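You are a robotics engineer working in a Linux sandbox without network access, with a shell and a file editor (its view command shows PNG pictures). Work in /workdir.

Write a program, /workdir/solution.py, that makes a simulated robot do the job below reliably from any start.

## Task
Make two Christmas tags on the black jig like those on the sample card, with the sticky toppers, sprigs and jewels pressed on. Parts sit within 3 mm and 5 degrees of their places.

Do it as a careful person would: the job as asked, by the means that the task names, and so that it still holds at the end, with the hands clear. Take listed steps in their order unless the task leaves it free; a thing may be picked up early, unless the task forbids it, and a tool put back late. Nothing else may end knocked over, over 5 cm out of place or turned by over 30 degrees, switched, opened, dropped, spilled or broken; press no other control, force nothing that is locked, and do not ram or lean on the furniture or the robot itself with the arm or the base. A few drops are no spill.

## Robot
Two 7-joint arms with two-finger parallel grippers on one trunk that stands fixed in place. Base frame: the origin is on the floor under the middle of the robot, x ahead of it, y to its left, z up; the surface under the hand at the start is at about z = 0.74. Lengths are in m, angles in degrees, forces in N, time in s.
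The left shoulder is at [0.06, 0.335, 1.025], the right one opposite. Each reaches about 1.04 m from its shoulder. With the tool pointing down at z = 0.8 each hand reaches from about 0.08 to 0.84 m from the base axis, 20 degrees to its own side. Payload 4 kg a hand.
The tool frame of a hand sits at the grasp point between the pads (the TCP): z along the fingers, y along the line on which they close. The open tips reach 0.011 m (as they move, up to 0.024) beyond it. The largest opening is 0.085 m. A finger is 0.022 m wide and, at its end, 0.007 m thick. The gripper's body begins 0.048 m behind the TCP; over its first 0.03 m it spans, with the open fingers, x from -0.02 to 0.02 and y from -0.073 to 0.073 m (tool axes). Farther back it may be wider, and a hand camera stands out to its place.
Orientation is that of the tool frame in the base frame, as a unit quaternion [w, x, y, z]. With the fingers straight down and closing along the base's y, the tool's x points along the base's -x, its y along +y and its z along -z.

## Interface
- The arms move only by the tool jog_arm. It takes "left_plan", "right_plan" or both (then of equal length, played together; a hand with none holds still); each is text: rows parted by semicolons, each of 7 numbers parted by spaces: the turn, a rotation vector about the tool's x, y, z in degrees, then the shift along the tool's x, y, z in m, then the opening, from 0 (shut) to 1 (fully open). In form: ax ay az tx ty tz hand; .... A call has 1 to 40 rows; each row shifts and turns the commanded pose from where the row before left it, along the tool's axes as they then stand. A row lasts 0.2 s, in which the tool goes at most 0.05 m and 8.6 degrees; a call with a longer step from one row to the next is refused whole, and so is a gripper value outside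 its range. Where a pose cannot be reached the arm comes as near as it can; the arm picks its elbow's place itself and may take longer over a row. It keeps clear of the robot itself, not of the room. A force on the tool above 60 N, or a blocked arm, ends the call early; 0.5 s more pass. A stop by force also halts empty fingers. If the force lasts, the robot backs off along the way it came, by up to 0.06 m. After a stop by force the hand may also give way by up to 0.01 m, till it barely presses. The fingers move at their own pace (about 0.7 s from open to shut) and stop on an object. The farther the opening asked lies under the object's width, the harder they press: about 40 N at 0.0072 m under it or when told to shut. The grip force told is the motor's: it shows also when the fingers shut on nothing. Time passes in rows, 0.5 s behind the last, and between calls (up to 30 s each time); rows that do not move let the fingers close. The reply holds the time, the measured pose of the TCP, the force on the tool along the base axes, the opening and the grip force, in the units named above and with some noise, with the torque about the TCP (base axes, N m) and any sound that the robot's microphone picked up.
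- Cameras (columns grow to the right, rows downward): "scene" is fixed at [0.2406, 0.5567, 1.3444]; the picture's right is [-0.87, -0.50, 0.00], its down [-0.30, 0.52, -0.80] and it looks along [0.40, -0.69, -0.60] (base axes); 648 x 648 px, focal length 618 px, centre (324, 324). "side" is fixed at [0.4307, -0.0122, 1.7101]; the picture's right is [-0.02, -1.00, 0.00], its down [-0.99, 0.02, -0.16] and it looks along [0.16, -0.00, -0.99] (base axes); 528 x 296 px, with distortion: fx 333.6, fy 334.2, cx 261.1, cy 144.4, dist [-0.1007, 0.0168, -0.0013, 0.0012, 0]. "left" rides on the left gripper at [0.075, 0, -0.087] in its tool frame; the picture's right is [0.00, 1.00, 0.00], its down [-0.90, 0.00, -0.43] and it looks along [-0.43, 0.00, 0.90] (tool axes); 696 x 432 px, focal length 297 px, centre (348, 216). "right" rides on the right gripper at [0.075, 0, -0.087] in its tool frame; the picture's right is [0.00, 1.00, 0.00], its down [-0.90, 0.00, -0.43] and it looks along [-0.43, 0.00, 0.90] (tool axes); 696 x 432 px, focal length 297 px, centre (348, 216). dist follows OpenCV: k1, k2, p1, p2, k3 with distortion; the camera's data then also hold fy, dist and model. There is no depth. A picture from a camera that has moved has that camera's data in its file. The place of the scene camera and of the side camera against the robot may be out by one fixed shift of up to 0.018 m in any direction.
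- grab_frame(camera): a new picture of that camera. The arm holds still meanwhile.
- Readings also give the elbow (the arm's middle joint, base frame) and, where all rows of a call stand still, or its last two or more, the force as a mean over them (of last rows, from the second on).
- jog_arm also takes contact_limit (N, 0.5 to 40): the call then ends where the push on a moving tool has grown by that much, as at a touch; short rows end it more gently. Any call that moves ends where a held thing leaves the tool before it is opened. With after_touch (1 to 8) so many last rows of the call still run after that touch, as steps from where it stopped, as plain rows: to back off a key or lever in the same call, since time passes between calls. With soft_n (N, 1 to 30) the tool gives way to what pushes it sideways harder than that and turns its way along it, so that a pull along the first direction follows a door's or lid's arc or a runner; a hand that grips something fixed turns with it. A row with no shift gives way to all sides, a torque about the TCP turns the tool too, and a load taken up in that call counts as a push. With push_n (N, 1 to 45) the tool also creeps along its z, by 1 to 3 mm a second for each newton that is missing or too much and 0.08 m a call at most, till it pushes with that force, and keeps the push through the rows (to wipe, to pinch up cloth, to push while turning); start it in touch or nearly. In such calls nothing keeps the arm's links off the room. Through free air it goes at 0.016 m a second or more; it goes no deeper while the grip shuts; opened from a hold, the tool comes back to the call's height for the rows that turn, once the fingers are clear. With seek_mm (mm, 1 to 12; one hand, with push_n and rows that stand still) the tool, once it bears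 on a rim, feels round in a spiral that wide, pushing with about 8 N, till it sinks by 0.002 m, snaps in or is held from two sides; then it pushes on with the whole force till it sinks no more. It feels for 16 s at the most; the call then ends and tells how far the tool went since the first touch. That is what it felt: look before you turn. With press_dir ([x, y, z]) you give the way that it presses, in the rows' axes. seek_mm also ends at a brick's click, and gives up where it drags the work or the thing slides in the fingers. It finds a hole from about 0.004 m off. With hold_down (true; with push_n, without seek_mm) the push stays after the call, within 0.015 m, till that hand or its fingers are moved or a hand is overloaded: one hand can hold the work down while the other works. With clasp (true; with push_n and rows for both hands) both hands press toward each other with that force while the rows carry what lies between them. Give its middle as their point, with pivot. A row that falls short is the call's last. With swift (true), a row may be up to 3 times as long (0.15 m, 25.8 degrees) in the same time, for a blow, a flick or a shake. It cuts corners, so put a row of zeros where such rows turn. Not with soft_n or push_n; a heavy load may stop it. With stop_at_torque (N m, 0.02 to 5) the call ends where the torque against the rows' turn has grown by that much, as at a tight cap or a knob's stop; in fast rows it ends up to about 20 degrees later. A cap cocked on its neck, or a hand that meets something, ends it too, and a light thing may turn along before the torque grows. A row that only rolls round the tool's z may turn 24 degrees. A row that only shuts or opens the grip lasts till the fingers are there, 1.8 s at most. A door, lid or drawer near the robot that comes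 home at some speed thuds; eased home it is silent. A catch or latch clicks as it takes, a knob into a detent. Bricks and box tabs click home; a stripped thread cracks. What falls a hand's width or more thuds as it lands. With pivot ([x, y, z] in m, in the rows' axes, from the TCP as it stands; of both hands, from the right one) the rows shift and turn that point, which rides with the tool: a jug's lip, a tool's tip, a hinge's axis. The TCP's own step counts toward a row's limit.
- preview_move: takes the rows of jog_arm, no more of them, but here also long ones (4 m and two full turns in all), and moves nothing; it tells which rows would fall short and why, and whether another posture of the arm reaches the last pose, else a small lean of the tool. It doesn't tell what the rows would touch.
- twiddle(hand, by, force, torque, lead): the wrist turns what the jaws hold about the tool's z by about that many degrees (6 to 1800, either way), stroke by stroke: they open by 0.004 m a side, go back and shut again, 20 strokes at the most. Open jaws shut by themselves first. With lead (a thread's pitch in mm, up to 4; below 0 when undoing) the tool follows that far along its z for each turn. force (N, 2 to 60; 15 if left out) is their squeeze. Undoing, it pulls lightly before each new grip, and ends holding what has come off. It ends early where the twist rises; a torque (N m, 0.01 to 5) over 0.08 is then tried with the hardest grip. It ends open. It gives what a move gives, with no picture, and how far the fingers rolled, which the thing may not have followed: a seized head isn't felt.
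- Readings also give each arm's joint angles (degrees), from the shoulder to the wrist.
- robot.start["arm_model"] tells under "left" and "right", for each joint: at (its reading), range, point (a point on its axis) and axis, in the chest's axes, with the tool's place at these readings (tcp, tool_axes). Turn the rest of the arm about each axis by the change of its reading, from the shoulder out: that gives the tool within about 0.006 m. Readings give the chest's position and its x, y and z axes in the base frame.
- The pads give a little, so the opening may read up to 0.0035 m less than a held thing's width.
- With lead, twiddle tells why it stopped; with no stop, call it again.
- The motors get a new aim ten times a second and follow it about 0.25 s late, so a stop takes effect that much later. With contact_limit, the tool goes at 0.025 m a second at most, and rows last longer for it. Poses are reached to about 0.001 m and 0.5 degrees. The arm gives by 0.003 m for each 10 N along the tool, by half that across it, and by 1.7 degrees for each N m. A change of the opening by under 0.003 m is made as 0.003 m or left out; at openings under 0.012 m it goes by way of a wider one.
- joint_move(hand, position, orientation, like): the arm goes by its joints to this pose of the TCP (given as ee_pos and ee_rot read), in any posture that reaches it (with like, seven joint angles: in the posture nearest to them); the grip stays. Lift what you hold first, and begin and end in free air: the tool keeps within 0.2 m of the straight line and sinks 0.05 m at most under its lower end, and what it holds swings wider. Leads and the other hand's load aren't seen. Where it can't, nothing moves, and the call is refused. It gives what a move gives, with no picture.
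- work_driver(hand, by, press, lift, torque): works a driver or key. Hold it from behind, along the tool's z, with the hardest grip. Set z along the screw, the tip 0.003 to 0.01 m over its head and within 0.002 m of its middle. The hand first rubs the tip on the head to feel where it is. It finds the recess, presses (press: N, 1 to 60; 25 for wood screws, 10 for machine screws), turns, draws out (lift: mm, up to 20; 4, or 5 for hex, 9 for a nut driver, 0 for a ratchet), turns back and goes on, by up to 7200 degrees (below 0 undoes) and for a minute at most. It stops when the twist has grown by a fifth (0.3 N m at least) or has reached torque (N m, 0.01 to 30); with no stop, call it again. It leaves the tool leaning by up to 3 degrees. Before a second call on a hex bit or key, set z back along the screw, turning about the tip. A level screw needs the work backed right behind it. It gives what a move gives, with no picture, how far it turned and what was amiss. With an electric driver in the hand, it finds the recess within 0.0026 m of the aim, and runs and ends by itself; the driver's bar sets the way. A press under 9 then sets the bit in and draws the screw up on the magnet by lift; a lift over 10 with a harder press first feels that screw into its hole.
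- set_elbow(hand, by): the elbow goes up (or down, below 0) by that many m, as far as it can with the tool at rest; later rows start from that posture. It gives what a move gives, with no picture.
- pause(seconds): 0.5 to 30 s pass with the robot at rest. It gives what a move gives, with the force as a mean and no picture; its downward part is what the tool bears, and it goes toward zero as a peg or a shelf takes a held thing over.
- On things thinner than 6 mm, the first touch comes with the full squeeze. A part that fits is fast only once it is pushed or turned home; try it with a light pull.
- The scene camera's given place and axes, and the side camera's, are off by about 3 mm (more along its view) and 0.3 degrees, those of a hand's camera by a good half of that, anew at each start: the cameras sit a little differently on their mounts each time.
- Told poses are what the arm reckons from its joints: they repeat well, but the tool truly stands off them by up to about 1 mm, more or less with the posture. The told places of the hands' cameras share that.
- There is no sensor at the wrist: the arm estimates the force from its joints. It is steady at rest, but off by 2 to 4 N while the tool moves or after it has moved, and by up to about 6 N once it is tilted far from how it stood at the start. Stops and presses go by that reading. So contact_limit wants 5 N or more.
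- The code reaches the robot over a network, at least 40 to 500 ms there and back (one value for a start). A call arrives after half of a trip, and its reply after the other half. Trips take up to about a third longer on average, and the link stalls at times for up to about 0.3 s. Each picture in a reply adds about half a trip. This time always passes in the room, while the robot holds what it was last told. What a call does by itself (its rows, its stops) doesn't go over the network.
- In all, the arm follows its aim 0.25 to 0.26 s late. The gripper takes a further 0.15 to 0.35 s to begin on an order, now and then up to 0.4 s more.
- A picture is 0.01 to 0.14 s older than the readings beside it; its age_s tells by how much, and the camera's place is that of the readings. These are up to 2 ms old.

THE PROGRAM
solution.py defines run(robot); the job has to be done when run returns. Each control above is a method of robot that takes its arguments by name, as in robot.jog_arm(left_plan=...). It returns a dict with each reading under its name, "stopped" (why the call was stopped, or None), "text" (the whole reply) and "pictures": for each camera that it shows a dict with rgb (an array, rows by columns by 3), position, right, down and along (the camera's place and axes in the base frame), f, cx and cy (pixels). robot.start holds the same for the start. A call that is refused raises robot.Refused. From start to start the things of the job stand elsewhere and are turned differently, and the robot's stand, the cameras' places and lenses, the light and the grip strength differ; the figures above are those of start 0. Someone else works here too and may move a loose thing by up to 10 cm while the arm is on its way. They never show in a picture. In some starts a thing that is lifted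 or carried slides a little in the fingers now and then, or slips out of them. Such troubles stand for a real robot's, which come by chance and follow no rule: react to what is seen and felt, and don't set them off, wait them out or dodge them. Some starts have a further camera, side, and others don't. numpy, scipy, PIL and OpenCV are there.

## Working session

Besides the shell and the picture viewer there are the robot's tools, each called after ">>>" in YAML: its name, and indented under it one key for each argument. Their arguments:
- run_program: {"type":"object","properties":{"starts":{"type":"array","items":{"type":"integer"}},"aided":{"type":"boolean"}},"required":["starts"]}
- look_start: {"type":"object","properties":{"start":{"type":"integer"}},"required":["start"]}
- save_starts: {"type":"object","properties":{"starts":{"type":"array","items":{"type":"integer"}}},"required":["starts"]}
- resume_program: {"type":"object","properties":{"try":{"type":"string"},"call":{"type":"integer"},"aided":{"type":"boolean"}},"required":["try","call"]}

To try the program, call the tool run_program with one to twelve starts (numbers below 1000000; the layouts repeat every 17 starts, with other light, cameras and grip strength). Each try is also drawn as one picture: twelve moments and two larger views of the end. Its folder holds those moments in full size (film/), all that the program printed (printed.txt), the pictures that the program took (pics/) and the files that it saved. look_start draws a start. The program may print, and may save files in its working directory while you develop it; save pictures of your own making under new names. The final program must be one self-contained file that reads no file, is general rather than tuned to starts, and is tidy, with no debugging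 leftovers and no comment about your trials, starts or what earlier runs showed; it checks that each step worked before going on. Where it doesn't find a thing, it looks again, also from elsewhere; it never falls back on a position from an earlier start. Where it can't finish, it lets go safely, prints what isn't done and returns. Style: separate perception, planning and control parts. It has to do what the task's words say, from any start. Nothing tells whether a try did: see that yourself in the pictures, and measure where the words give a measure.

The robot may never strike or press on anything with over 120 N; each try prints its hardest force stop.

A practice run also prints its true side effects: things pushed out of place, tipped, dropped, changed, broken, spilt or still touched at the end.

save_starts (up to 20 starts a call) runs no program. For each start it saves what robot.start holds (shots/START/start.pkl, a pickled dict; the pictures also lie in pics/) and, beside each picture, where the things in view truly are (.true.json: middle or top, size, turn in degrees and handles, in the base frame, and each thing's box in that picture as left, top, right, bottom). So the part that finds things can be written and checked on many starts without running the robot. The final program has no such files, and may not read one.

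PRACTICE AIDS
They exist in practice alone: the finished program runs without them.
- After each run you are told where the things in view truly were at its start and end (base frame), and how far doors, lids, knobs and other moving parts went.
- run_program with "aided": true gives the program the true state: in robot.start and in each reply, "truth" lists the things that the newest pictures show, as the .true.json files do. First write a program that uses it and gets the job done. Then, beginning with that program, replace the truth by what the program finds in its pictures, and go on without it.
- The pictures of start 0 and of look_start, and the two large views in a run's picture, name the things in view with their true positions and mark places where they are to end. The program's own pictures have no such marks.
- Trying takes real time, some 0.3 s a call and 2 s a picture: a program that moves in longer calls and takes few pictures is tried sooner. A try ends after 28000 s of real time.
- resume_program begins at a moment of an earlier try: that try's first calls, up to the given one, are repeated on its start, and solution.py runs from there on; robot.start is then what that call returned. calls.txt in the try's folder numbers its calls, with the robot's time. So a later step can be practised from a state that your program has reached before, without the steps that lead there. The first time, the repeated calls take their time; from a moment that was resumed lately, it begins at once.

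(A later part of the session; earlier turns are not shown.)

```bash
cd /workdir && cat src/f_job.py
```

```text
# --------------------------------------------------------------------------------------
# The job
# --------------------------------------------------------------------------------------

PRESS_FORCE = 7.0
ROCKS = np.radians([0, 15, -15, 24, -24, 15, -15, 24, -24])  # to peel the fingers off a part that clings
TRIES = 7
APPROACHES = 6      # at most in one try
BENCH_DEPTH = 0.26  # beyond the jig's middle stand the leaflets
CARRY_HEIGHT = TABLE + 0.036
SEARCH_SPOTS = [(0.04, 0.19), (0.1, 0.27), (-0.04, 0.27), (0.04, 0.08), (-0.08, 0.12), (0.04, -0.05), (0.04, -0.19)]
SAMPLE_TAGS = {RAINBOW_TAG: [0.006, 0.043, CARD_TOP, 0], BURGUNDY_TAG: [0.006, -0.043, CARD_TOP, 0]}
SAMPLE_STATIONS = [(180, 0, 0, 0.09), (0, 0.03, 0, 0.06), (0, 0, 0, 0.09), (180, 0, 0.04, 0.09), (0, 0, 0.04, 0.07),
                   (0, 0, -0.04, 0.07), (180, 0, -0.04, 0.09)]
NUDGES = MM * np.array([(0, 0), (0, 1), (0, -1), (1, 0), (-1, 0), (0, 0), (0, 1.5), (0, -1.5)])
LEVELS = TABLE + np.array([PEDESTAL_TOP, 11 * MM, 0])
LOOSE_SHAPES = list(dict.fromkeys(part.shape for part in TAGS + sum(TRIMMINGS.values(), [])))


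@dataclass(eq=False)
class Task:
    """One part to put in its place: a tag on its pad, or a trimming on its tag."""
    part: Part
    base: "Task"                # the task of the tag under it; None for a tag
    place: np.ndarray           # in the frame of the tag, or of the jig
    sample: np.ndarray          # where its like lies on the sample card
    pose: np.ndarray = None     # where it lies, once it is in its place
    left_at: np.ndarray = None  # where a hand last had it
    snags: tuple = ()           # spots where the fingers could not go down beside it
    failures: int = 0
    laid: bool = False
    pressed: bool = False

    @property
    def done(self):
        return self.laid and (self.base is None or self.pressed)

    def __str__(self):
        return self.part.shape.name + (f" on the {self.base}" if self.base else "")


class Job:
    def __init__(self, robot):
        self.robot = robot
        self.arms = {side: Arm(robot, side) for side in (1, -1)}
        self.jig = self.card = None
        self.tasks = []
        self.board_yaw = {1: 0.0, -1: 0.0}

    def arm(self, side):
        """The arm of this side, with the other one out of its way."""
        self.arms[-side].park()
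        return self.arms[side]

    def side_of(self, point):
        return 1 if point[1] > self.jig[1] else -1

    def target(self, task):
        return compose(task.base.pose if task.base else self.jig, task.place)

    # ---- Getting to know the bench ----

    def find_fixture(self, shape, spots):
        """Look down on spots in turn till the shape is seen."""
        for x, y in spots:
            arm = self.arm(1 if y > 0 else -1)
            view = arm.look_from(np.array([x, y, TABLE + 0.22, easy_yaw(arm.side, (x, y))]))
            found = search(shape, view, np.array([x + 0.05, y, TABLE, 0]), 0.22, np.radians(32))
            if found and found[0][1] > SURE:
                return found[0][0]
        raise Trouble(f"the {shape.name} was not found")

    def calibrate(self, arm):
        """Learn the arm's height error by touching a pad, and its camera's place and colour cast
        from views of the jig with the hand turned different ways."""
        pad = compose(self.jig, [0, arm.side * PAD_OFFSET, PAD_TOP + tip_reach(0), 0])
        arm.travel(pad + [0, 0, 0.025, 0], 0)
        if not arm.feel_down(pad[2] - 0.02, step=4 * MM):
            raise Trouble("the jig was not felt")
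        arm.rise_to(arm.pose[2] + 3 * MM)
        if not arm.feel_down(arm.pose[2] - 3 * MM - OVERSHOOT):
            raise Trouble("the jig was not felt")
        arm.set_height(arm.pose[2] - pad[2])

        rows, places, yaws = [], [], []
        for yaw in np.radians([0, 180, 90, 135, 45]):
            view = arm.look_from(self.jig + [0, 0, 0.125, arm.side * yaw])
            pose, _ = track(JIG, view, self.jig, reach=12 * MM, swing=np.radians(3))
            pose = refine(JIG, [view], pose, free_height=True)
            if JIG.quality(view, pose) > SURE:
                rows.append(np.c_[-view.tool[1], np.eye(3)[:, :2]])
                places.append(pose[:3] - TABLE * UP)
                yaws.append(pose[3])
            if len(rows) == 2:
                solution = np.linalg.lstsq(np.vstack(rows), np.concatenate(places), rcond=None)[0]
                arm.mount_error, arm.gains = solution[:3], colour_gains(view, pose)
                self.jig = np.r_[solution[3:], TABLE, np.mean(yaws)]
                return
        raise Trouble("the jig was not seen clearly")

    def read_sample(self, tag):
        """Add the tasks for one tag, with the places that its trimmings have on the sample."""
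        kinds = TRIMMINGS[tag.shape]
        guess = compose(self.card, SAMPLE_TAGS[tag.shape])
        arm, views = self.arm(self.side_of(guess)), []
        for yaw, dx, dy, z in SAMPLE_STATIONS:
            views.append(arm.look_from(np.r_[guess[:2] + [dx, dy], TABLE + z, np.radians(yaw)]))
            found = len(views) > 2 and read_trimmings(tag.shape, [part.shape for part in kinds], views, guess)
            if found:
                sample, poses = found
                base = Task(tag, None, np.array([0, arm.side * PAD_OFFSET, PAD_TOP, 0]), sample)
                self.tasks.append(base)
                self.tasks += [Task(part, base, relative(sample, pose), pose) for part, pose in zip(kinds, poses)]
                return
        raise Trouble(f"the sample of the {tag.shape.name} could not be read")

    def prepare(self):
        for arm in self.arms.values():
            arm.unfold()
        self.jig = self.find_fixture(JIG, [(0.55, -0.02), (0.5, 0.15), (0.5, -0.2), (0.65, 0.1), (0.4, -0.05)])
        spots = self.jig[:2] + [(0.08, 0), (0.08, 0.08), (0.08, -0.08), (0, 0.2), (0, -0.2)]
        self.card = self.find_fixture(SAMPLE_CARD, spots)
        for tag in TAGS:
            self.calibrate(self.arm(self.side_of(compose(self.card, SAMPLE_TAGS[tag.shape]))))
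            self.read_sample(tag)

    # ---- Finding a loose part ----

    def settled_things(self):
        """Shapes and poses of the sample's parts and of those in their places."""
        return [(task.part.shape, pose) for task in self.tasks for pose in (task.sample, task.pose) if pose is not None]

    def may_be_loose(self, shape, view, pose):
        """Whether a sighting is on the bench and not of a settled thing of this shape."""
        return relative(self.jig, pose)[0] < BENCH_DEPTH and all(
            apart(along_sight(view, shape, pose, place[2]), place) > 6 * MM
            for other, place in self.settled_things() if other is shape)

    def is_clear(self, pose):
        """Whether a pose lies outside all settled trimmings."""
        return not any(pose[2] < place[2] + 3 * MM and min(np.linalg.norm(footprints([(other, place)]) - pose[:2], axis=1)) < 2 * MM
                       for other, place in self.settled_things() if not other.is_large)

    def is_on_jig(self, pose):
        return np.all(np.abs(relative(self.jig, pose)[:2]) < JIG.outline.max(axis=0))

    def is_raised(self, pose):
        """Whether a part at pose is on a pedestal."""
        return not self.is_on_jig(pose) and pose[2] > LEVELS[:2].mean()

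    def stations(self, task, side):
        """Hand poses to look for a part from, each with the radius to search."""
        if task.left_at is not None:
            for yaw in (0, np.pi / 2):
                yield np.r_[task.left_at[:2], TABLE + 0.11, yaw], 0.08
        for x, y in SEARCH_SPOTS:
            yield np.r_[compose(self.jig, [x, side * y, 0, 0])[:2], TABLE + 0.15, np.pi / 2], 0.2

    def sightings(self, task):
        """Yield (arm, view, pose) wherever the part seems to lie, looking from more and more places."""
        shape, side, tried = task.part.shape, self.side_of(self.target(task)), []
        for spot, radius in self.stations(task, side):
            arm = self.arm(side if abs(spot[1] - self.jig[1]) < 0.06 else self.side_of(spot))
            view = arm.look_from(spot * [1, 1, 1, arm.side])
            for levels, yaw_range, enough in ((LEVELS[:1], np.radians(24), SURE), (LEVELS, np.pi, LIKELY)):
                found = [item for z in levels
                         for item in search(shape, view, np.r_[spot[:2], z, self.board_yaw[side]], radius, yaw_range, 8)
                         if item[1] > enough and self.may_be_loose(shape, view, item[0])]
                for pose, _ in sorted(found, key=lambda item: -item[1])[:2]:
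                    if all(apart(along_sight(view, shape, pose, other[2]), other) > 8 * MM for other in tried):
                        tried.append(pose)
                        yield arm, view, pose

    def obstacles(self, task):
        """Points that cover the jig's pins and the other trimmings that are in their places."""
        laid = [(other.part.shape, other.pose) for other in self.tasks
                if other.base and other.pose is not None and other is not task]
        pins = [pin_footprints(compose(self.jig, [0, side * PAD_OFFSET, 0, 0])) for side in self.arms]
        return np.vstack([footprints(laid), *pins])

    def plan(self, arm, task, source, neighbours):
        """The best transfer that the arm can make, or None."""
        target, fixed = self.target(task), self.obstacles(task)
        near_source = np.vstack([fixed, neighbours, *task.snags])
        refused = []
        for plan in plan_transfers(task.part, arm.side, source, target, near_source, fixed, self.is_raised(source)):
            ends = [compose(end, plan.grip.pose) for end in (source + [0, 0, 0, plan.spin], target)]
            yaws = np.array([end[3] for end in ends])
            if any(np.abs(wrap(yaws - other)).max() < np.radians(10) for other in refused):
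                continue
            if arm.can_reach([(end + [0, 0, z, 0], plan.grip.pitch) for end in ends for z in (0.02, 0, 0.02)]):
                return plan
            refused.append(yaws)
            if len(refused) > 12:
                break
        return None

    def approach(self, arm, task, view, guess):
        """Hover over a sighting and look again. Returns the part's pose and a plan, or None."""
        shape = task.part.shape
        neighbours = footprints((other, pose) for other in LOOSE_SHAPES
                                for pose, quality in search(other, view, np.r_[guess[:2], LEVELS[0], guess[3]], 0.09)
                                if quality > SURE and apart(pose, guess) > shape.radius / 2 + 6 * MM
                                and self.is_raised(pose))
        plan = self.plan(arm, task, guess, neighbours)
        if plan is None:
            return None
        sightings = []
        for go_there in (self.stand_aside, self.hover):
            go_there(arm, plan, guess)
            close = arm.look()
            found = [item for z in LEVELS
                     for item in search(shape, close, along_sight(view, shape, guess, z), 10 * MM, np.radians(8), 1)]
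            pose, quality = max(found, key=lambda item: item[1], default=(None, 0))
            if quality < LIKELY:
                return None
            sightings.append((close, pose))
        pose = triangulate(shape, sightings)
        qualities = [shape.quality(seen, pose) for seen, _ in sightings]
        if max(qualities) < SURE or min(qualities) < LIKELY or not TABLE - 4 * MM < pose[2] < LEVELS[0] + 9 * MM:
            return None
        if not self.may_be_loose(shape, close, pose) or not self.is_clear(pose):
            return None
        if self.is_raised(pose):
            pose = refine(shape, [close], along_sight(close, shape, pose, LEVELS[0]), 0.4 * MM)
        if not (self.is_raised(pose) and self.is_raised(guess)):
            plan = self.plan(arm, task, pose, neighbours)
        return plan and (pose, plan)

    def stand_aside(self, arm, plan, pose):
        """Go to where the part is seen from another angle than from right over it."""
        tcp = compose(np.r_[pose[:2], LEVELS[0] + 0.042, pose[3] + plan.spin], plan.grip.pose)
        ways = [compose(tcp, [0, dy, 0, 0]) for dy in (-0.055, 0.055)]
        arm.travel(min(ways, key=lambda way: apart(way, SHOULDER * [1, arm.side, 1])), MAX_OPENING)

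    def hover(self, arm, plan, pose):
        """Bring the opened fingers over a part, clear of anything on a pedestal."""
        tcp = compose(np.r_[pose[:2], LEVELS[0] + 0.02 + plan.grip.depth, pose[3] + plan.spin], plan.grip.pose)
        arm.opening = min(plan.grip.width + 2 * plan.gap, MAX_OPENING)
        if apart(tcp, arm.pose) > 5 * MM or abs(wrap(tcp[3] - arm.pose[3])) > np.radians(10):
            arm.move(*arm.route(tcp, plan.grip.pitch, tcp[2] + 0.02))
        else:
            arm.move((tcp, plan.grip.pitch))

    # ---- Handling a part ----

    def find(self, task):
        """An arm that has seen the part from close by, the part's pose, and a plan for it."""
        for arm, view, guess in itertools.islice(self.sightings(task), APPROACHES):
            found = self.approach(arm, task, view, guess)
            if found:
                return arm, *found
        task.failures += 2
        raise Trouble("it was not found within reach")

    def seize(self, arm, task, pose, plan):
        """Grip the part that lies at pose. The plan's grip becomes the grip as it came to be."""
        grip, raised = plan.grip, self.is_raised(pose)
        if raised and task.part.shape.symmetry == 1:
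            self.board_yaw[arm.side] = pose[3]
        self.hover(arm, plan, pose)
        task.left_at = pose = pose + [0, 0, 0, plan.spin]
        tcp = compose(pose, grip.pose)
        arm.feel_down(tcp[2] + grip.depth + task.part.shape.height + 4 * MM, step=4 * MM)
        arm.settle(np.r_[tcp[:2], arm.pose[2], tcp[3]], 0.6 * MM)
        if raised:
            stopped = arm.feel_down(tcp[2], step=2 * MM)
            excess = (arm.pose[2] - tcp[2]) * stopped
        else:
            stopped = arm.feel_down(tcp[2] - OVERSHOOT)
            excess = arm.tip_height - pose[2]
            if stopped and excess > -2.5 * MM:
                pose[2], tcp[2] = pose[2] + excess, tcp[2] + excess
        if excess > 2.2 * MM:
            task.snags += (finger_middles(arm.pose, arm.width),)
            raise Trouble("the fingers met something on the way down")
        if raised or task.base:
            arm.settle(tcp, 0.5 * MM)
        if not arm.grasp(grip.width):
            raise Trouble("the fingers did not close on it")
        grip.pose = relative(pose, arm.pose)
        if task.base and self.is_on_jig(pose):
            arm.wiggle()

    def sight_in_hand(self, arm, task, grip):
        """The grip as it is seen to be now; as it was made, if the part can't be made out.
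        Notes where the tag under the part lies."""
        view, gripped = arm.look(), compose(arm.pose, inverse(grip.pose))
        if task.base:
            self.sight_tag(task.base, view)
        floor = min(self.target(task)[2], gripped[2])
        pose, quality = track_held(task.part.shape.in_hand, view, gripped, arm.pose[3], floor)
        return Grip(relative(pose, arm.pose), grip.pitch, grip.width) if quality > LIKELY else grip

    def lay(self, arm, task, plan):
        """Carry the held part to its place, line it up by sight and lower it till it touches."""
        stand_off = plan.grip.depth if task.base else 0  # beside a pad there is room for the fingertips
        above = compose(compose(self.target(task), plan.offset), plan.grip.pose) + [0, 0, stand_off + 11 * MM, 0]
        carry = CARRY_HEIGHT + plan.grip.depth + plan.grip.pose[2]
        arm.move(*arm.route(above, plan.grip.pitch, carry), step=0.02)
        grip = self.sight_in_hand(arm, task, plan.grip)
        for nudge in NUDGES:
            offset = plan.offset + np.r_[turn(grip.pose[3]) @ [*nudge, 0], 0]
            tcp = compose(compose(self.target(task), offset), grip.pose) + [0, 0, stand_off, 0]
            arm.settle(tcp + [0, 0, 8.5 * MM, 0])
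            if task.base and not arm.feel_down(tcp[2] + 3 * MM, step=2 * MM):
                arm.settle(np.r_[tcp[:2], arm.pose[2], tcp[3]])
            arm.feel_down(tcp[2] - OVERSHOOT)
            grip = self.sight_in_hand(arm, task, plan.grip)
            error = relative(compose(self.target(task), offset), compose(arm.pose, inverse(grip.pose)))
            if error[2] < stand_off + 2 * MM:
                if task.base and misfit(error) > 0.6:
                    tcp = compose(compose(self.target(task), offset), grip.pose)
                    arm.settle(np.r_[tcp[:2], arm.pose[2], tcp[3]])
                return
            arm.rise_to(tcp[2] + 8.5 * MM)
        raise Trouble("it would not go down in its place")

    def put_on(self, task):
        arm, pose, plan = self.find(task)
        for other in self.tasks:
            if other.base is (task.base or task):
                other.pressed = False  # the fingers may knock it loose
        self.seize(arm, task, pose, plan)
        self.lay(arm, task, plan)
        arm.release()
        task.left_at = arm.pose

    def press_on(self, task):
        """Press a laid trimming onto its tag from above, and see to it that it stays behind."""
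        shape, arm = task.part.shape, self.arm(self.side_of(task.base.pose))
        touch = plan_press(shape, arm.side, task.pose, self.obstacles(task))
        if touch is None:
            raise Trouble("it is out of reach")
        overview = compose(task.pose, touch.pose) + [0, 0, 0.035, 0]
        arm.rise_to(overview[2])
        arm.opening = touch.width
        arm.move(*arm.route(overview, touch.pitch, overview[2]))
        pose, quality = track(shape, arm.look(), task.pose)
        if quality < LIKELY:
            raise Trouble("it is not seen where it was laid")
        tcp = compose(pose, touch.pose)
        for angle in ROCKS:
            arm.move((tcp + [0, 0, 4 * MM, 0], touch.pitch), step=0.01)
            arm.settle(tcp + [0, 0, 2 * MM, 0], 0.5 * MM)
            arm.bear_down(tcp[2], PRESS_FORCE + 8 * abs(angle))
            if angle:
                arm.rock(angle, min(shape.radius / 2, FINGER_HALF_WIDTH))
            loaded = arm.look()
            arm.ease_off(4.5 * MM)
            if share_followed(shape, pose, loaded, arm.look()) < 0.4:
                arm.move((overview, touch.pitch), step=0.01)
                if track(shape, arm.look(), pose)[1] > LIKELY:
                    return
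        raise Trouble("it clings to the fingers")

    # ---- Checking ----

    def place_views(self, task):
        """Yield views of a task's place from different sides."""
        tag = task.base or task
        middle, arm = (self.target(tag) + self.target(task)) / 2, self.arm(self.side_of(self.target(tag)))
        for dy, yaw in ((0, 0), (0, np.pi / 2), (0.03, 0), (0, np.pi)):
            yield arm.look_from(np.r_[middle[:2] + [0.03 * np.cos(yaw), dy], TABLE + 0.085, arm.side * yaw])

    def sight_tag(self, tag, view):
        """Whether a tag is seen lying flat between its pins. If so, notes where it lies."""
        shape, target = tag.part.shape, self.target(tag)
        pose, quality = track(shape, view, target, reach=3 * MM, swing=np.radians(3))
        free = refine(shape, [view], pose, 0.4 * MM, free_height=True)
        seated = quality > SURE and free[2] < target[2] + 1.9 * MM and misfit(relative(target, pose)) < 0.7
        if seated:
            tag.pose = pose
        return seated

    def inspect(self, task):
        """Look whether the part and its tag are in their places, and note it."""
        tag, errors, tag_seen = task.base or task, [], False
        for view in self.place_views(task):
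            if not self.sight_tag(tag, view):
                continue
            tag_seen = True
            if task is tag:
                break
            pose, quality = track(task.part.shape, view, self.target(task))
            if quality > SURE:
                errors.append(relative(self.target(task), pose))
                if len(errors) > 1 or misfit(errors[0]) < 0.5:
                    break
        tag.laid = tag_seen
        if not tag_seen:
            tag.pose = None
        elif task.base:
            error = np.mean(errors, axis=0) if errors else None
            task.laid = bool(errors) and misfit(error) < (0.7 if task.failures < 3 and not task.laid else 0.85)
            task.pose = compose(self.target(task), error) if task.laid else None
        return tag.laid and task.laid

    # ---- The whole ----

    def advance(self, task):
        """Take a task one step on, and check that step: lay the part, or else press it on."""
        if task.failures and self.inspect(task) and task.done:
            return
        if task.base and not task.base.laid:
            raise Trouble("its tag is not on the pins")
        if task.laid:
            self.press_on(task)
            task.pressed = True
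        else:
            self.put_on(task)
        if not self.inspect(task):
            raise Trouble("it is not in its place")

    def let_go(self, task):
        """Put back what a hand still holds, and lift the hands clear."""
        for arm in self.arms.values():
            if arm.held_width is not None:
                for step in (arm.carry_back, arm.set_down):
                    with suppress(Trouble, self.robot.Refused):
                        if arm.holding():
                            step()
                task.left_at = arm.pose
                arm.release()
            arm.rise_to(arm.CLEAR_HEIGHT)

    def next_task(self):
        """Lay the parts in the leaflet's order, then press them on, tag by tag and the jewels first."""
        waiting = [task for task in self.tasks
                   if not task.done and task.failures < TRIES and (task.base is None or task.base.laid)]
        to_lay = sorted((task for task in waiting if not task.laid), key=lambda task: task.part.step)
        return next(iter(to_lay + waiting[::-1]), None)

    def work(self):
        self.prepare()
        for task in iter(self.next_task, None):
            try:
                self.advance(task)
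            except (Trouble, self.robot.Refused) as trouble:
                print(f"{task}: {trouble}")
                task.failures += 1
                self.let_go(task)
        for arm in self.arms.values():
            arm.park()

    def run(self):
        try:
            self.work()
        except (Trouble, self.robot.Refused) as trouble:
            print(f"Stopped: {trouble}")
        missing = [str(task) for task in self.tasks if not task.done]
        if sum(task.base is None for task in self.tasks) < len(TAGS):
            print("Not done: both tags")
        else:
            print("Not done: " + ", ".join(missing) if missing else "Both tags are made.")


def run(robot):
    Job(robot).run()
```

```bash
cd /workdir && cat src/e_control.py && cat dev.py
```

```text
# --------------------------------------------------------------------------------------
# Control
# --------------------------------------------------------------------------------------

OVERSHOOT = 6 * MM  # how far past a surface a hand aims so as to feel it


class Arm:
    """One arm with its gripper and camera. side is 1 for the left and -1 for the right."""
    ROWS_PER_CALL = 40
    ROW_TURN = np.radians(8)
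    CLEAR_HEIGHT = TABLE + 0.085
    TOUCH = 6.0
    GIVE = 0.72 * MM  # the aim runs ahead of the tool by this for each newton
    PUSH_LEAN = 0.28  # a push that is aimed straight down also drives outward from the shoulder

    def __init__(self, robot, side):
        self.robot, self.side = robot, side
        self.name = "left" if side > 0 else "right"
        self.height_error = 0.0
        self.mount_error = np.zeros(3)
        self.gains = np.ones(3)
        self.reading = robot.start
        self.aim = self.tool
        self.opening = MAX_OPENING
        self.held_width = None
        self.taken_at = None
        self.strain = np.zeros(4)

    @property
    def tool(self):
        """The measured place and axes of the TCP."""
        w, x, y, z = self.reading[self.name + "_ee_rot"]
        place = np.array(self.reading[self.name + "_ee_pos"]) - self.height_error * UP
        return place, Rotation.from_quat([x, y, z, w]).as_matrix()

    @staticmethod
    def _stance(tool):
        """Pose and pitch for a place and axes."""
        place, axes = tool
        return np.r_[place, np.arctan2(-axes[0, 1], axes[1, 1])], -np.arcsin(axes[2, 0])

    @property
    def pose(self):
        return self._stance(self.tool)[0]

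    @property
    def pitch(self):
        return self._stance(self.aim)[1]

    @property
    def width(self):
        return self.reading[self.name + "_grip_width"]

    @property
    def upward_force(self):
        return self.reading[self.name + "_wrist_force"][2]

    @property
    def tip_height(self):
        pose, pitch = self._stance(self.tool)
        return pose[2] - tip_drop(self.width, pitch)

    def _path(self, stops, step):
        """Places and axes, a row apart, from the aim through stops, each a pose and a pitch."""
        path, (pose, pitch) = [], self._stance(self.aim)
        here = np.r_[pose[:3], unwound(self.side, pose[3]), pitch]
        for pose, pitch in stops:
            there = np.r_[pose[:3], unwound(self.side, pose[3]), pitch]
            count = max(np.linalg.norm(there[:3] - here[:3]) / step, np.linalg.norm(there[3:] - here[3:]) / self.ROW_TURN)
            for point in np.linspace(here, there, int(count) + 2)[1:]:
                path.append((point[:3] - beyond_reach(self.side, point[:4], point[4]), tool_axes(*point[3:])))
            here = there
        return path

    def _plan(self, path):
        rows = []
        for (start, axes), (end, end_axes) in zip([self.aim] + path, path):
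            spin = Rotation.from_matrix(axes.T @ end_axes).as_rotvec(degrees=True)
            rows.append(" ".join(f"{value:.6f}" for value in (*spin, *(end - start) @ axes, self.opening / MAX_OPENING)))
        return {self.name + "_plan": ";".join(rows)}

    def _play(self, path, **options):
        """Run a path. Returns why it was stopped, or None."""
        stopped = None
        for first in range(0, len(path), self.ROWS_PER_CALL):
            piece = path[first:first + self.ROWS_PER_CALL]
            self.reading = self.robot.jog_arm(**self._plan(piece), **options)
            stopped = self.reading["stopped"]
            self.aim = self.tool if stopped else piece[-1]
            if stopped:
                break
        if self.held_width is not None and not self.holding():
            raise Trouble("it slipped from the fingers")
        return stopped

    def move(self, *stops, step=0.03):
        """Go through stops in free air and come to rest."""
        for allowed in (2.5 * MM, 5 * MM):
            path = self._path(stops, step)
            stopped = self._play(path + path[-1:])
            miss = np.linalg.norm(self.tool[0] - path[-1][0])
            if not stopped and miss < allowed:
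                return
            self.aim, stops = self.tool, stops[-1:]
            if stopped or miss > 10 * MM:
                break
        raise Trouble(f"the {self.name} arm did not get there ({stopped or 'it fell short'})")

    def shift(self, by, step, force=TOUCH):
        """Shift and turn the aim gently. Returns whether this force stopped the hand."""
        aim, pitch = self._stance(self.aim)
        return bool(self._play(self._path([(aim + by, pitch)], step), contact_limit=force))

    def can_reach(self, stops):
        path = self._path(stops, 0.1)
        path = path[::-(len(path) // self.ROWS_PER_CALL + 1)][::-1]
        return "fall short" not in self.robot.preview_move(**self._plan(path))["text"]

    def route(self, pose, pitch, height=CLEAR_HEIGHT):
        """Stops that lead up to height, across, and down to pose."""
        here, own_pitch = self._stance(self.aim)
        stops = [(np.r_[here[:2], height, here[3]], own_pitch)] if here[2] < height - 1 * MM else []
        if pose[2] < height:
            stops.append((np.r_[pose[:2], height, pose[3]], pitch))
        return stops + [(pose, pitch)]

    def travel(self, pose, opening=None):
        """Take the empty hand to pose, as upright as its reach allows."""
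        self.rise_to(self.CLEAR_HEIGHT)
        self.opening = self.opening if opening is None else opening
        self.move(*self.route(pose, least_pitch(self.side, pose)))

    def rise_to(self, z, step=0.015):
        pose, pitch = self._stance(self.aim)
        if pose[2] < z - 1 * MM:
            self.move((np.r_[pose[:2], z, pose[3]], pitch), step=step)

    def settle(self, pose, tolerance=0.4 * MM):
        """Nudge the aim till the measured pose is at pose, or something is in the way."""
        for gain in (1.0, 0.7, 0.7, 0.7):
            error = np.r_[(pose - self.pose)[:3], wrap(pose[3] - self.pose[3])]
            if np.abs(error[:3]).max() < tolerance and abs(error[3]) < np.radians(0.6):
                return
            if self.shift(gain * error, 2 * MM):
                return

    def feel_down(self, z, step=1 * MM):
        """Lower the TCP toward z. Returns whether something stopped it."""
        return self.shift(np.array([0, 0, z - self.pose[2], 0]), step)

    def glide(self, *shifts):
        """Shift the aim slowly by each of these in turn, whatever the hand feels."""
        aim, pitch = self._stance(self.aim)
        path = self._path([(aim + shift, pitch) for shift in np.cumsum(shifts, axis=0)], 1.5 * MM)
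        self._play(path + path[-1:])

    def bear_down(self, z, force):
        """Lower the TCP to z, where it meets a thing, and stay pushing on that with about this force."""
        way = np.r_[turn(bearing(self.side, self.pose)) @ [-self.PUSH_LEAN, 0, -1], 0]
        unloaded, missing, gap = self.upward_force, force, self.pose[2] - z
        for _ in range(3):
            self.glide([0, 0, -gap, 0], missing * self.GIVE * way)
            self.strain = self.strain + missing * self.GIVE * way
            missing, gap = force - (self.upward_force - unloaded), 0
            if missing < force / 4:
                return
        self.ease_off(0.01)
        raise Trouble("nothing was felt under the fingers")

    def rock(self, angle, edge):
        """Pitch the hand about the line across its fingertips that lies edge from their middle."""
        aim, pitch = self._stance(self.aim)
        pivot = np.array([np.sign(angle) * edge, 0, tip_reach(self.width)])
        stops = [(aim + np.r_[(self.aim[1] - tool_axes(aim[3], other)) @ pivot, 0], other)
                 for other in np.linspace(pitch, pitch + angle, 6)[1:]]
        if not beyond_reach(self.side, *stops[-1]).any():
            self._play(self._path(stops, 3 * MM))

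    def ease_off(self, height):
        """Take back the push and rise by height."""
        strain, self.strain = self.strain, np.zeros(4)
        self.glide(-strain, [0, 0, height, 0])

    def wiggle(self, angle=np.radians(5)):
        """Turn the hand to and fro, which loosens a held thing that is stuck down."""
        aim, pitch = self._stance(self.aim)
        self._play(self._path([(aim + [0, 0, 0.5 * MM, yaw], pitch) for yaw in (angle, angle, -angle, -angle, 0)], 2 * MM))

    def set_opening(self, opening):
        self.opening = float(np.clip(opening, 0, MAX_OPENING))
        self._play([self.aim])

    def grasp(self, width):
        """Close on a thing of this width. Returns whether one is held; if not, the fingers are open again."""
        opening = self.opening
        self.set_opening(width - SQUEEZE)
        if abs(self.width - width) < 3 * MM and self.holding():
            self.held_width, self.taken_at = self.width, self.pose
            return True
        self.set_opening(opening)
        return False

    def holding(self):
        return self.width > self.opening + 1 * MM and self.reading[self.name + "_grip_force"] > 4

    def release(self, gap=RELEASE_GAP):
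        if self.held_width is not None:
            opening, self.held_width = self.held_width + 2 * gap, None
            self.set_opening(opening)

    def carry_back(self):
        """Bring the held thing back over where it was taken."""
        above = self.taken_at + [0, 0, 0.01, 0]
        self.move(*self.route(above, self.pitch, max(above[2], self.pose[2]) + 0.015), step=0.02)
        self.settle(above)

    def set_down(self):
        self.feel_down(TABLE + tip_reach(self.width) - OVERSHOOT, step=2 * MM)

    def look(self):
        picture = dict(self.robot.grab_frame(camera=self.name)["pictures"][self.name])
        picture["position"] = np.array(picture["position"]) - self.height_error * UP
        return View(picture, self.tool, self.width, self.mount_error, self.gains)

    def look_from(self, pose):
        self.travel(pose, MAX_OPENING)
        return self.look()

    def set_height(self, error):
        """Take in that the arm's heights read this much too high."""
        self.height_error += error
        self.aim = (self.aim[0] - error * UP, self.aim[1])

    @property
    def parking(self):
        return np.array([0.42, 0.38 * self.side, 1.0, np.radians(40) * self.side])

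    def park(self):
        if apart(self.pose, self.parking) > 0.02:
            self.travel(self.parking)

    def unfold(self):
        """Go to the parking place in the elbow-out posture that unwound() counts on."""
        axes = tool_axes(self.parking[3], 0)
        x, y, z, w = Rotation.from_matrix(axes).as_quat()
        try:
            self.reading = self.robot.joint_move(hand=self.name, position=self.parking[:3].tolist(),
                                                 orientation=[w, x, y, z], like=ELBOW_OUT)
            self.aim = self.tool
        except self.robot.Refused:
            self.park()




# ======== development logging (not part of the final program) ========
import pickle, builtins, time as _time
def print(*a, **k):
    if 'file' in k: return builtins.print(*a, **k)
    with open('dev.txt', 'a') as o: builtins.print(*a, file=o)
    if not str(a[0]).startswith((' ', '==', 'calib', 'sample', 'jig')): builtins.print(*a)
def _f(p): return None if p is None else '(%.1f %.1f %.1f %.1f)' % (*(np.array(p[:3]) * 1e3), np.degrees(wrap(p[3])))
_STATE = {'n': 0, 'truth': None, 'tag': '', 'calls': 0, 'arms': {}}
_NAMES = {'berry sprig': 'berry', 'fir sprig': 'fir sprig', 'white topper': 'white joy', 'gold topper': 'gold joy', 'silver jewel': 'silver jewel', 'gold jewel': 'gold jewel', 'rainbow tag': 'thick rainbow', 'burgundy tag': 'thick burgundy'}
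def _true(shape, pose):
    c = [t for t in _STATE['truth'] or [] if _NAMES.get(shape.name, '#') in t['name']]
    return min(c, key=lambda t: apart(t['centre'], pose)) if c else None
def _truth(shape, pose):
    t = _true(shape, pose)
    return 'TRUE %d %d z%d yaw %d tilt %s' % (round(t['centre'][0]*1e3), round(t['centre'][1]*1e3), round(t['foot_top_z'][0]*1e3), t['yaw'] + 90, t['tilt']) if t else ''
class _Robot:
    def __init__(s, r): s._r = r; s.start = r.start; s.Refused = r.Refused
    def __getattr__(s, k):
        f = getattr(s._r, k)
        def g(**a):
            r = f(**a)
            _STATE['calls'] += 1
            h = 'left' if 'left_plan' in a or a.get('hand') == 'left' else 'right'
            if k in ('jog_arm', 'joint_move'):
                rows = a.get(h + '_plan', '').split(';')
                tot = np.array([[float(x) for x in row.split()] for row in rows]).sum(0)[3:6] * 1e3 if k == 'jog_arm' else np.zeros(3)
                with open('log.txt', 'a') as o: print(_STATE['calls'], r['clock'], h, len(rows), 'G' if 'contact_limit' in a else '-', tot.round(1).tolist(), r[h + '_ee_pos'], 'F', r[h + '_wrist_force'], 'w', r[h + '_grip_width'], r[h + '_grip_force'], (r['stopped'] or '')[:90], file=o)
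            if k == 'grab_frame': _STATE['truth'] = r.get('truth')
            elif k == 'preview_move':
                if 'fall short' in r['text']: print('      preview:', r['text'][:160].replace('\n', ' '))
            elif r.get('stopped') and 'as much as was asked' not in r['stopped']: print('      STOP call %d t=%s' % (_STATE['calls'], r['clock']), r[h + '_ee_pos'], r['stopped'][:100])
            return r
        return g
def _wrap(cls, name, after):
    f = getattr(cls, name)
    def g(self, *a, **k):
        r = f(self, *a, **k); after(self, r, *a, **k); return r
    setattr(cls, name, g)
def _look2(self):
    picture = dict(self.robot.grab_frame(camera=self.name)["pictures"][self.name])
    picture["position"] = np.array(picture["position"]) - self.height_error * UP
    import inspect as _i
    who = [f.function for f in _i.stack()[1:3] if f.function not in ('look_from',)][0]
    _STATE['n'] += 1
    small = dict(picture); small['rgb'] = cv2.imencode('.png', picture['rgb'])[1]
    pickle.dump(dict(picture=small, tool=self.tool, width=self.width, mount=self.mount_error, gains=self.gains, truth=_STATE['truth'], who=who, task=_STATE['tag'], side=self.side, call=_STATE['calls']), open('v%03d_%s.pkl' % (_STATE['n'], who), 'wb'))
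    return View(picture, self.tool, self.width, self.mount_error, self.gains)
Arm.look = _look2
_wrap(Job, 'find_fixture', lambda s, r, sh, sp: print(sh.name, _f(r)))
_wrap(Job, 'calibrate', lambda s, r, a: print('calib', a.name, 'h %.1f' % (a.height_error * 1e3), 'mount', (a.mount_error * 1e3).round(1), 'gains', a.gains.round(2), 'jig', _f(s.jig), 't', a.reading['clock']))
_wrap(Job, 'read_sample', lambda s, r, t: print('sample v%d' % _STATE['n'], ' '.join('%s(%.1f %.1f %.1f)' % (k.part.shape.name[:6], *k.place[:2] * 1e3, np.degrees(k.place[3])) for k in s.tasks if k.base and k.base.part is t)))
_wrap(Job, 'approach', lambda s, r, a, t, v, g: print('   approach v%d' % _STATE['n'], _f(g), '->', r and '%s grip %s pitch %.0f spin %.0f off %.1f gap %.1f' % (_f(r[0]), _f(r[1].grip.pose), np.degrees(r[1].grip.pitch), np.degrees(r[1].spin), np.hypot(*r[1].offset[:2]) * 1e3, r[1].gap * 1e3), _truth(t.part.shape, g)))
_wrap(Arm, 'grasp', lambda s, r, w: print('   grasp', r, 'call', _STATE['calls'], 'want %.1f got %.1f force %s' % (w * 1e3, s.width * 1e3, s.reading[s.name + '_grip_force']), 'at', _f(s.pose)))
_VAR = {}
_bd = Arm.bear_down
def _bd2(self, z, force):
    f0, c0 = np.array(self.reading[self.name + '_wrist_force']), _STATE['calls']; _bd(self, z, force)
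    print('   press F', (np.array(self.reading[self.name + '_wrist_force']) - f0).round(1), 'calls', _STATE['calls'] - c0, 'dz %.1f' % ((self.pose[2] - z) * 1e3), _f(self.pose), 'pitch %.0f w %.1f' % (np.degrees(self.pitch), self.width * 1e3), 'call', _STATE['calls'])
Arm.bear_down = _bd2
_sf = share_followed
def share_followed(shape, pose, a, b):
    r = _sf(shape, pose, a, b); t = _true(shape, pose)
    stuck = t and (t['foot_top_z'][0] > .7595 or t['tilt'] > 2)
    print(('%s CLING' % shape.name if r >= .4 or stuck else '   ') + ' followed v%d %.2f' % (_STATE['n'], r), _truth(shape, pose))
    return r
_wrap(Job, 'seize', lambda s, r, a, t, p, plan: print('   seized clear %.1f pitch %.0f' % (plan.grip.clearance * 1e3, np.degrees(plan.grip.pitch))))
_wrap(Job, 'inspect', lambda s, r, t: print('   inspect', r, 'call', _STATE['calls']) if not r else None)
_track, _tri, _held = track, triangulate, track_held
def track(shape, view, guess, **k):
    p, q = _track(shape, view, guess, **k)
    extra = ' freez %.1f' % ((refine(shape, [view], p, 0.4 * MM, free_height=True)[2] - p[2]) * 1e3) if isinstance(shape, Tag) else ''
    print('      track v%d' % _STATE['n'], shape.name, 'rel', _f(relative(guess, p)), 'abs', _f(p), 'q %.2f' % q + extra, _truth(shape, p))
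    return p, q
def track_held(shape, view, gripped, yaw, floor):
    p, q = _held(shape, view, gripped, yaw, floor)
    print('      held v%d' % _STATE['n'], 'slide', _f(relative(np.r_[gripped[:3], yaw], p + [0, 0, 0, yaw - gripped[3]])), 'abs', _f(p), 'q %.2f' % q, _truth(shape, p))
    return p, q
def triangulate(shape, s):
    p = _tri(shape, s); print('      tri', _f(p), 'q', ['%.2f' % shape.quality(v, p) for v, _ in s]); return p
_feel = Arm.feel_down
def _feel2(self, z, **k):
    r = _feel(self, z, **k)
    if r: print('      touch (to %.1f)' % (z * 1e3), _f(self.pose), self.reading[self.name + '_wrist_force'])
    return r
Arm.feel_down = _feel2
_co = Job.advance
def _co2(self, task):
    _STATE['tag'] = str(task); print('==', task, 'PRESS' if task.laid else 'LAY', task.failures, _f(self.target(task)), 't', max(a.reading['clock'] for a in self.arms.values()), 'cpu %.0f' % _time.process_time(), 'call', _STATE['calls']); _co(self, task)
Job.advance = _co2
def run(robot):
    job = Job(_Robot(robot)); job.run()
    pickle.dump([(str(t), t.place, t.pose) for t in job.tasks], open('tasks.pkl', 'wb'))
    print('END t', max(a.reading['clock'] for a in job.arms.values()), 'cpu %.0f' % _time.process_time(), 'call', _STATE['calls'])
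    if robot.start.get('truth') is not None: final_check(job)
def final_check(job):
    """Measure the placed parts against the sample's true layout, then stand each tag on edge."""
    robot, arms = job.robot._r, job.arms
    SAMPLE = {'gold joy': [(-4.2, .3, -1.2)], 'gold jewel': [(31.2, 14.1, 0), (-29, -17.2, 0), (-40.9, 6.1, 0)], 'white joy': [(-4.2, 0, 0)], 'berry': [(-40.8, 8.3, 0)], 'fir sprig': [(30.7, 3.2, 8.2)], 'silver jewel': [(-30.8, -18, 0)]}
    Arm.feel_down = _feel
    for task in job.tasks:
        if task.base or not task.done: continue
        side = job.side_of(task.pose); arm = job.arm(side); pose = task.pose
        def state():
            ts = robot.grab_frame(camera=arm.name)['truth']
            tag = min((t for t in ts if 'thick' in t['name']), key=lambda t: np.linalg.norm(np.array(t['centre']) - arm.tool[0]))
            return tag, [t for t in ts if any(k in t['name'] for k in SAMPLE) and np.linalg.norm(np.array(t['centre']) - tag['centre']) < .05]
        tcp = np.r_[pose[:2], .756 - .005 + tip_reach(.058), pose[3]]
        arm.travel(tcp + [0, 0, .04, 0], .066); tag, before = state()
        tp = lambda t: np.r_[t['centre'], np.radians(t['yaw'] + 90)]
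        out = []
        for t in before:
            r = relative(tp(tag), tp(t)); key = [k for k in SAMPLE if k in t['name']][0]
            w = min(SAMPLE[key], key=lambda w: apart(w, r * 1e3))
            out.append('%s %.1f%s%s' % (key[:6], apart(w, r * 1e3), '' if 'jewel' in key else '/%.0f' % (np.degrees(r[3]) - w[2]), ' TILT%d' % t['tilt'] if t['tilt'] > 1 else ''))
        print('FINAL', tag['name'], 'z', tag['foot_top_z'], ', '.join(out))
        arm.feel_down(tcp[2], step=.003); arm.settle(tcp, .0007); arm.grasp(.058)
        local = lambda t: (np.array(t['centre']) - arm.tool[0]) @ arm.tool[1]
        mine = [k for k in job.tasks if k.base is task and k.pose is not None]
        was = [local(min(before, key=lambda t: apart(t['centre'], k.pose))) - local(tag) for k in mine]
        try:
            arm.move((tcp + [0, 0, .02, 0], 0), step=.004)
            arm.move((np.array([.55, side * .2, .95, 0]), 0), step=.02)
            arm.move((np.array([.62, side * .2, .95, 0]), np.radians(80)), step=.02)
            arm.reading = robot.pause(seconds=1); tag, after = state()
            print('BONDS tilt', tag['tilt'], ', '.join('%s %s' % (k.part.shape.name[:6], 'ok' if any(np.linalg.norm(local(t) - local(tag) - w) < .004 for t in after) else 'LOST') for k, w in zip(mine, was)))
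            arm.move((np.array([.55, side * .2, .95, 0]), 0), step=.02)
            arm.move((np.array([.40, side * .15, .80, 0]), 0), step=.02); arm.set_down(); arm.release()
        except Trouble as e: print('BONDS test broke off:', e); arm.release()
        arm.park()
```

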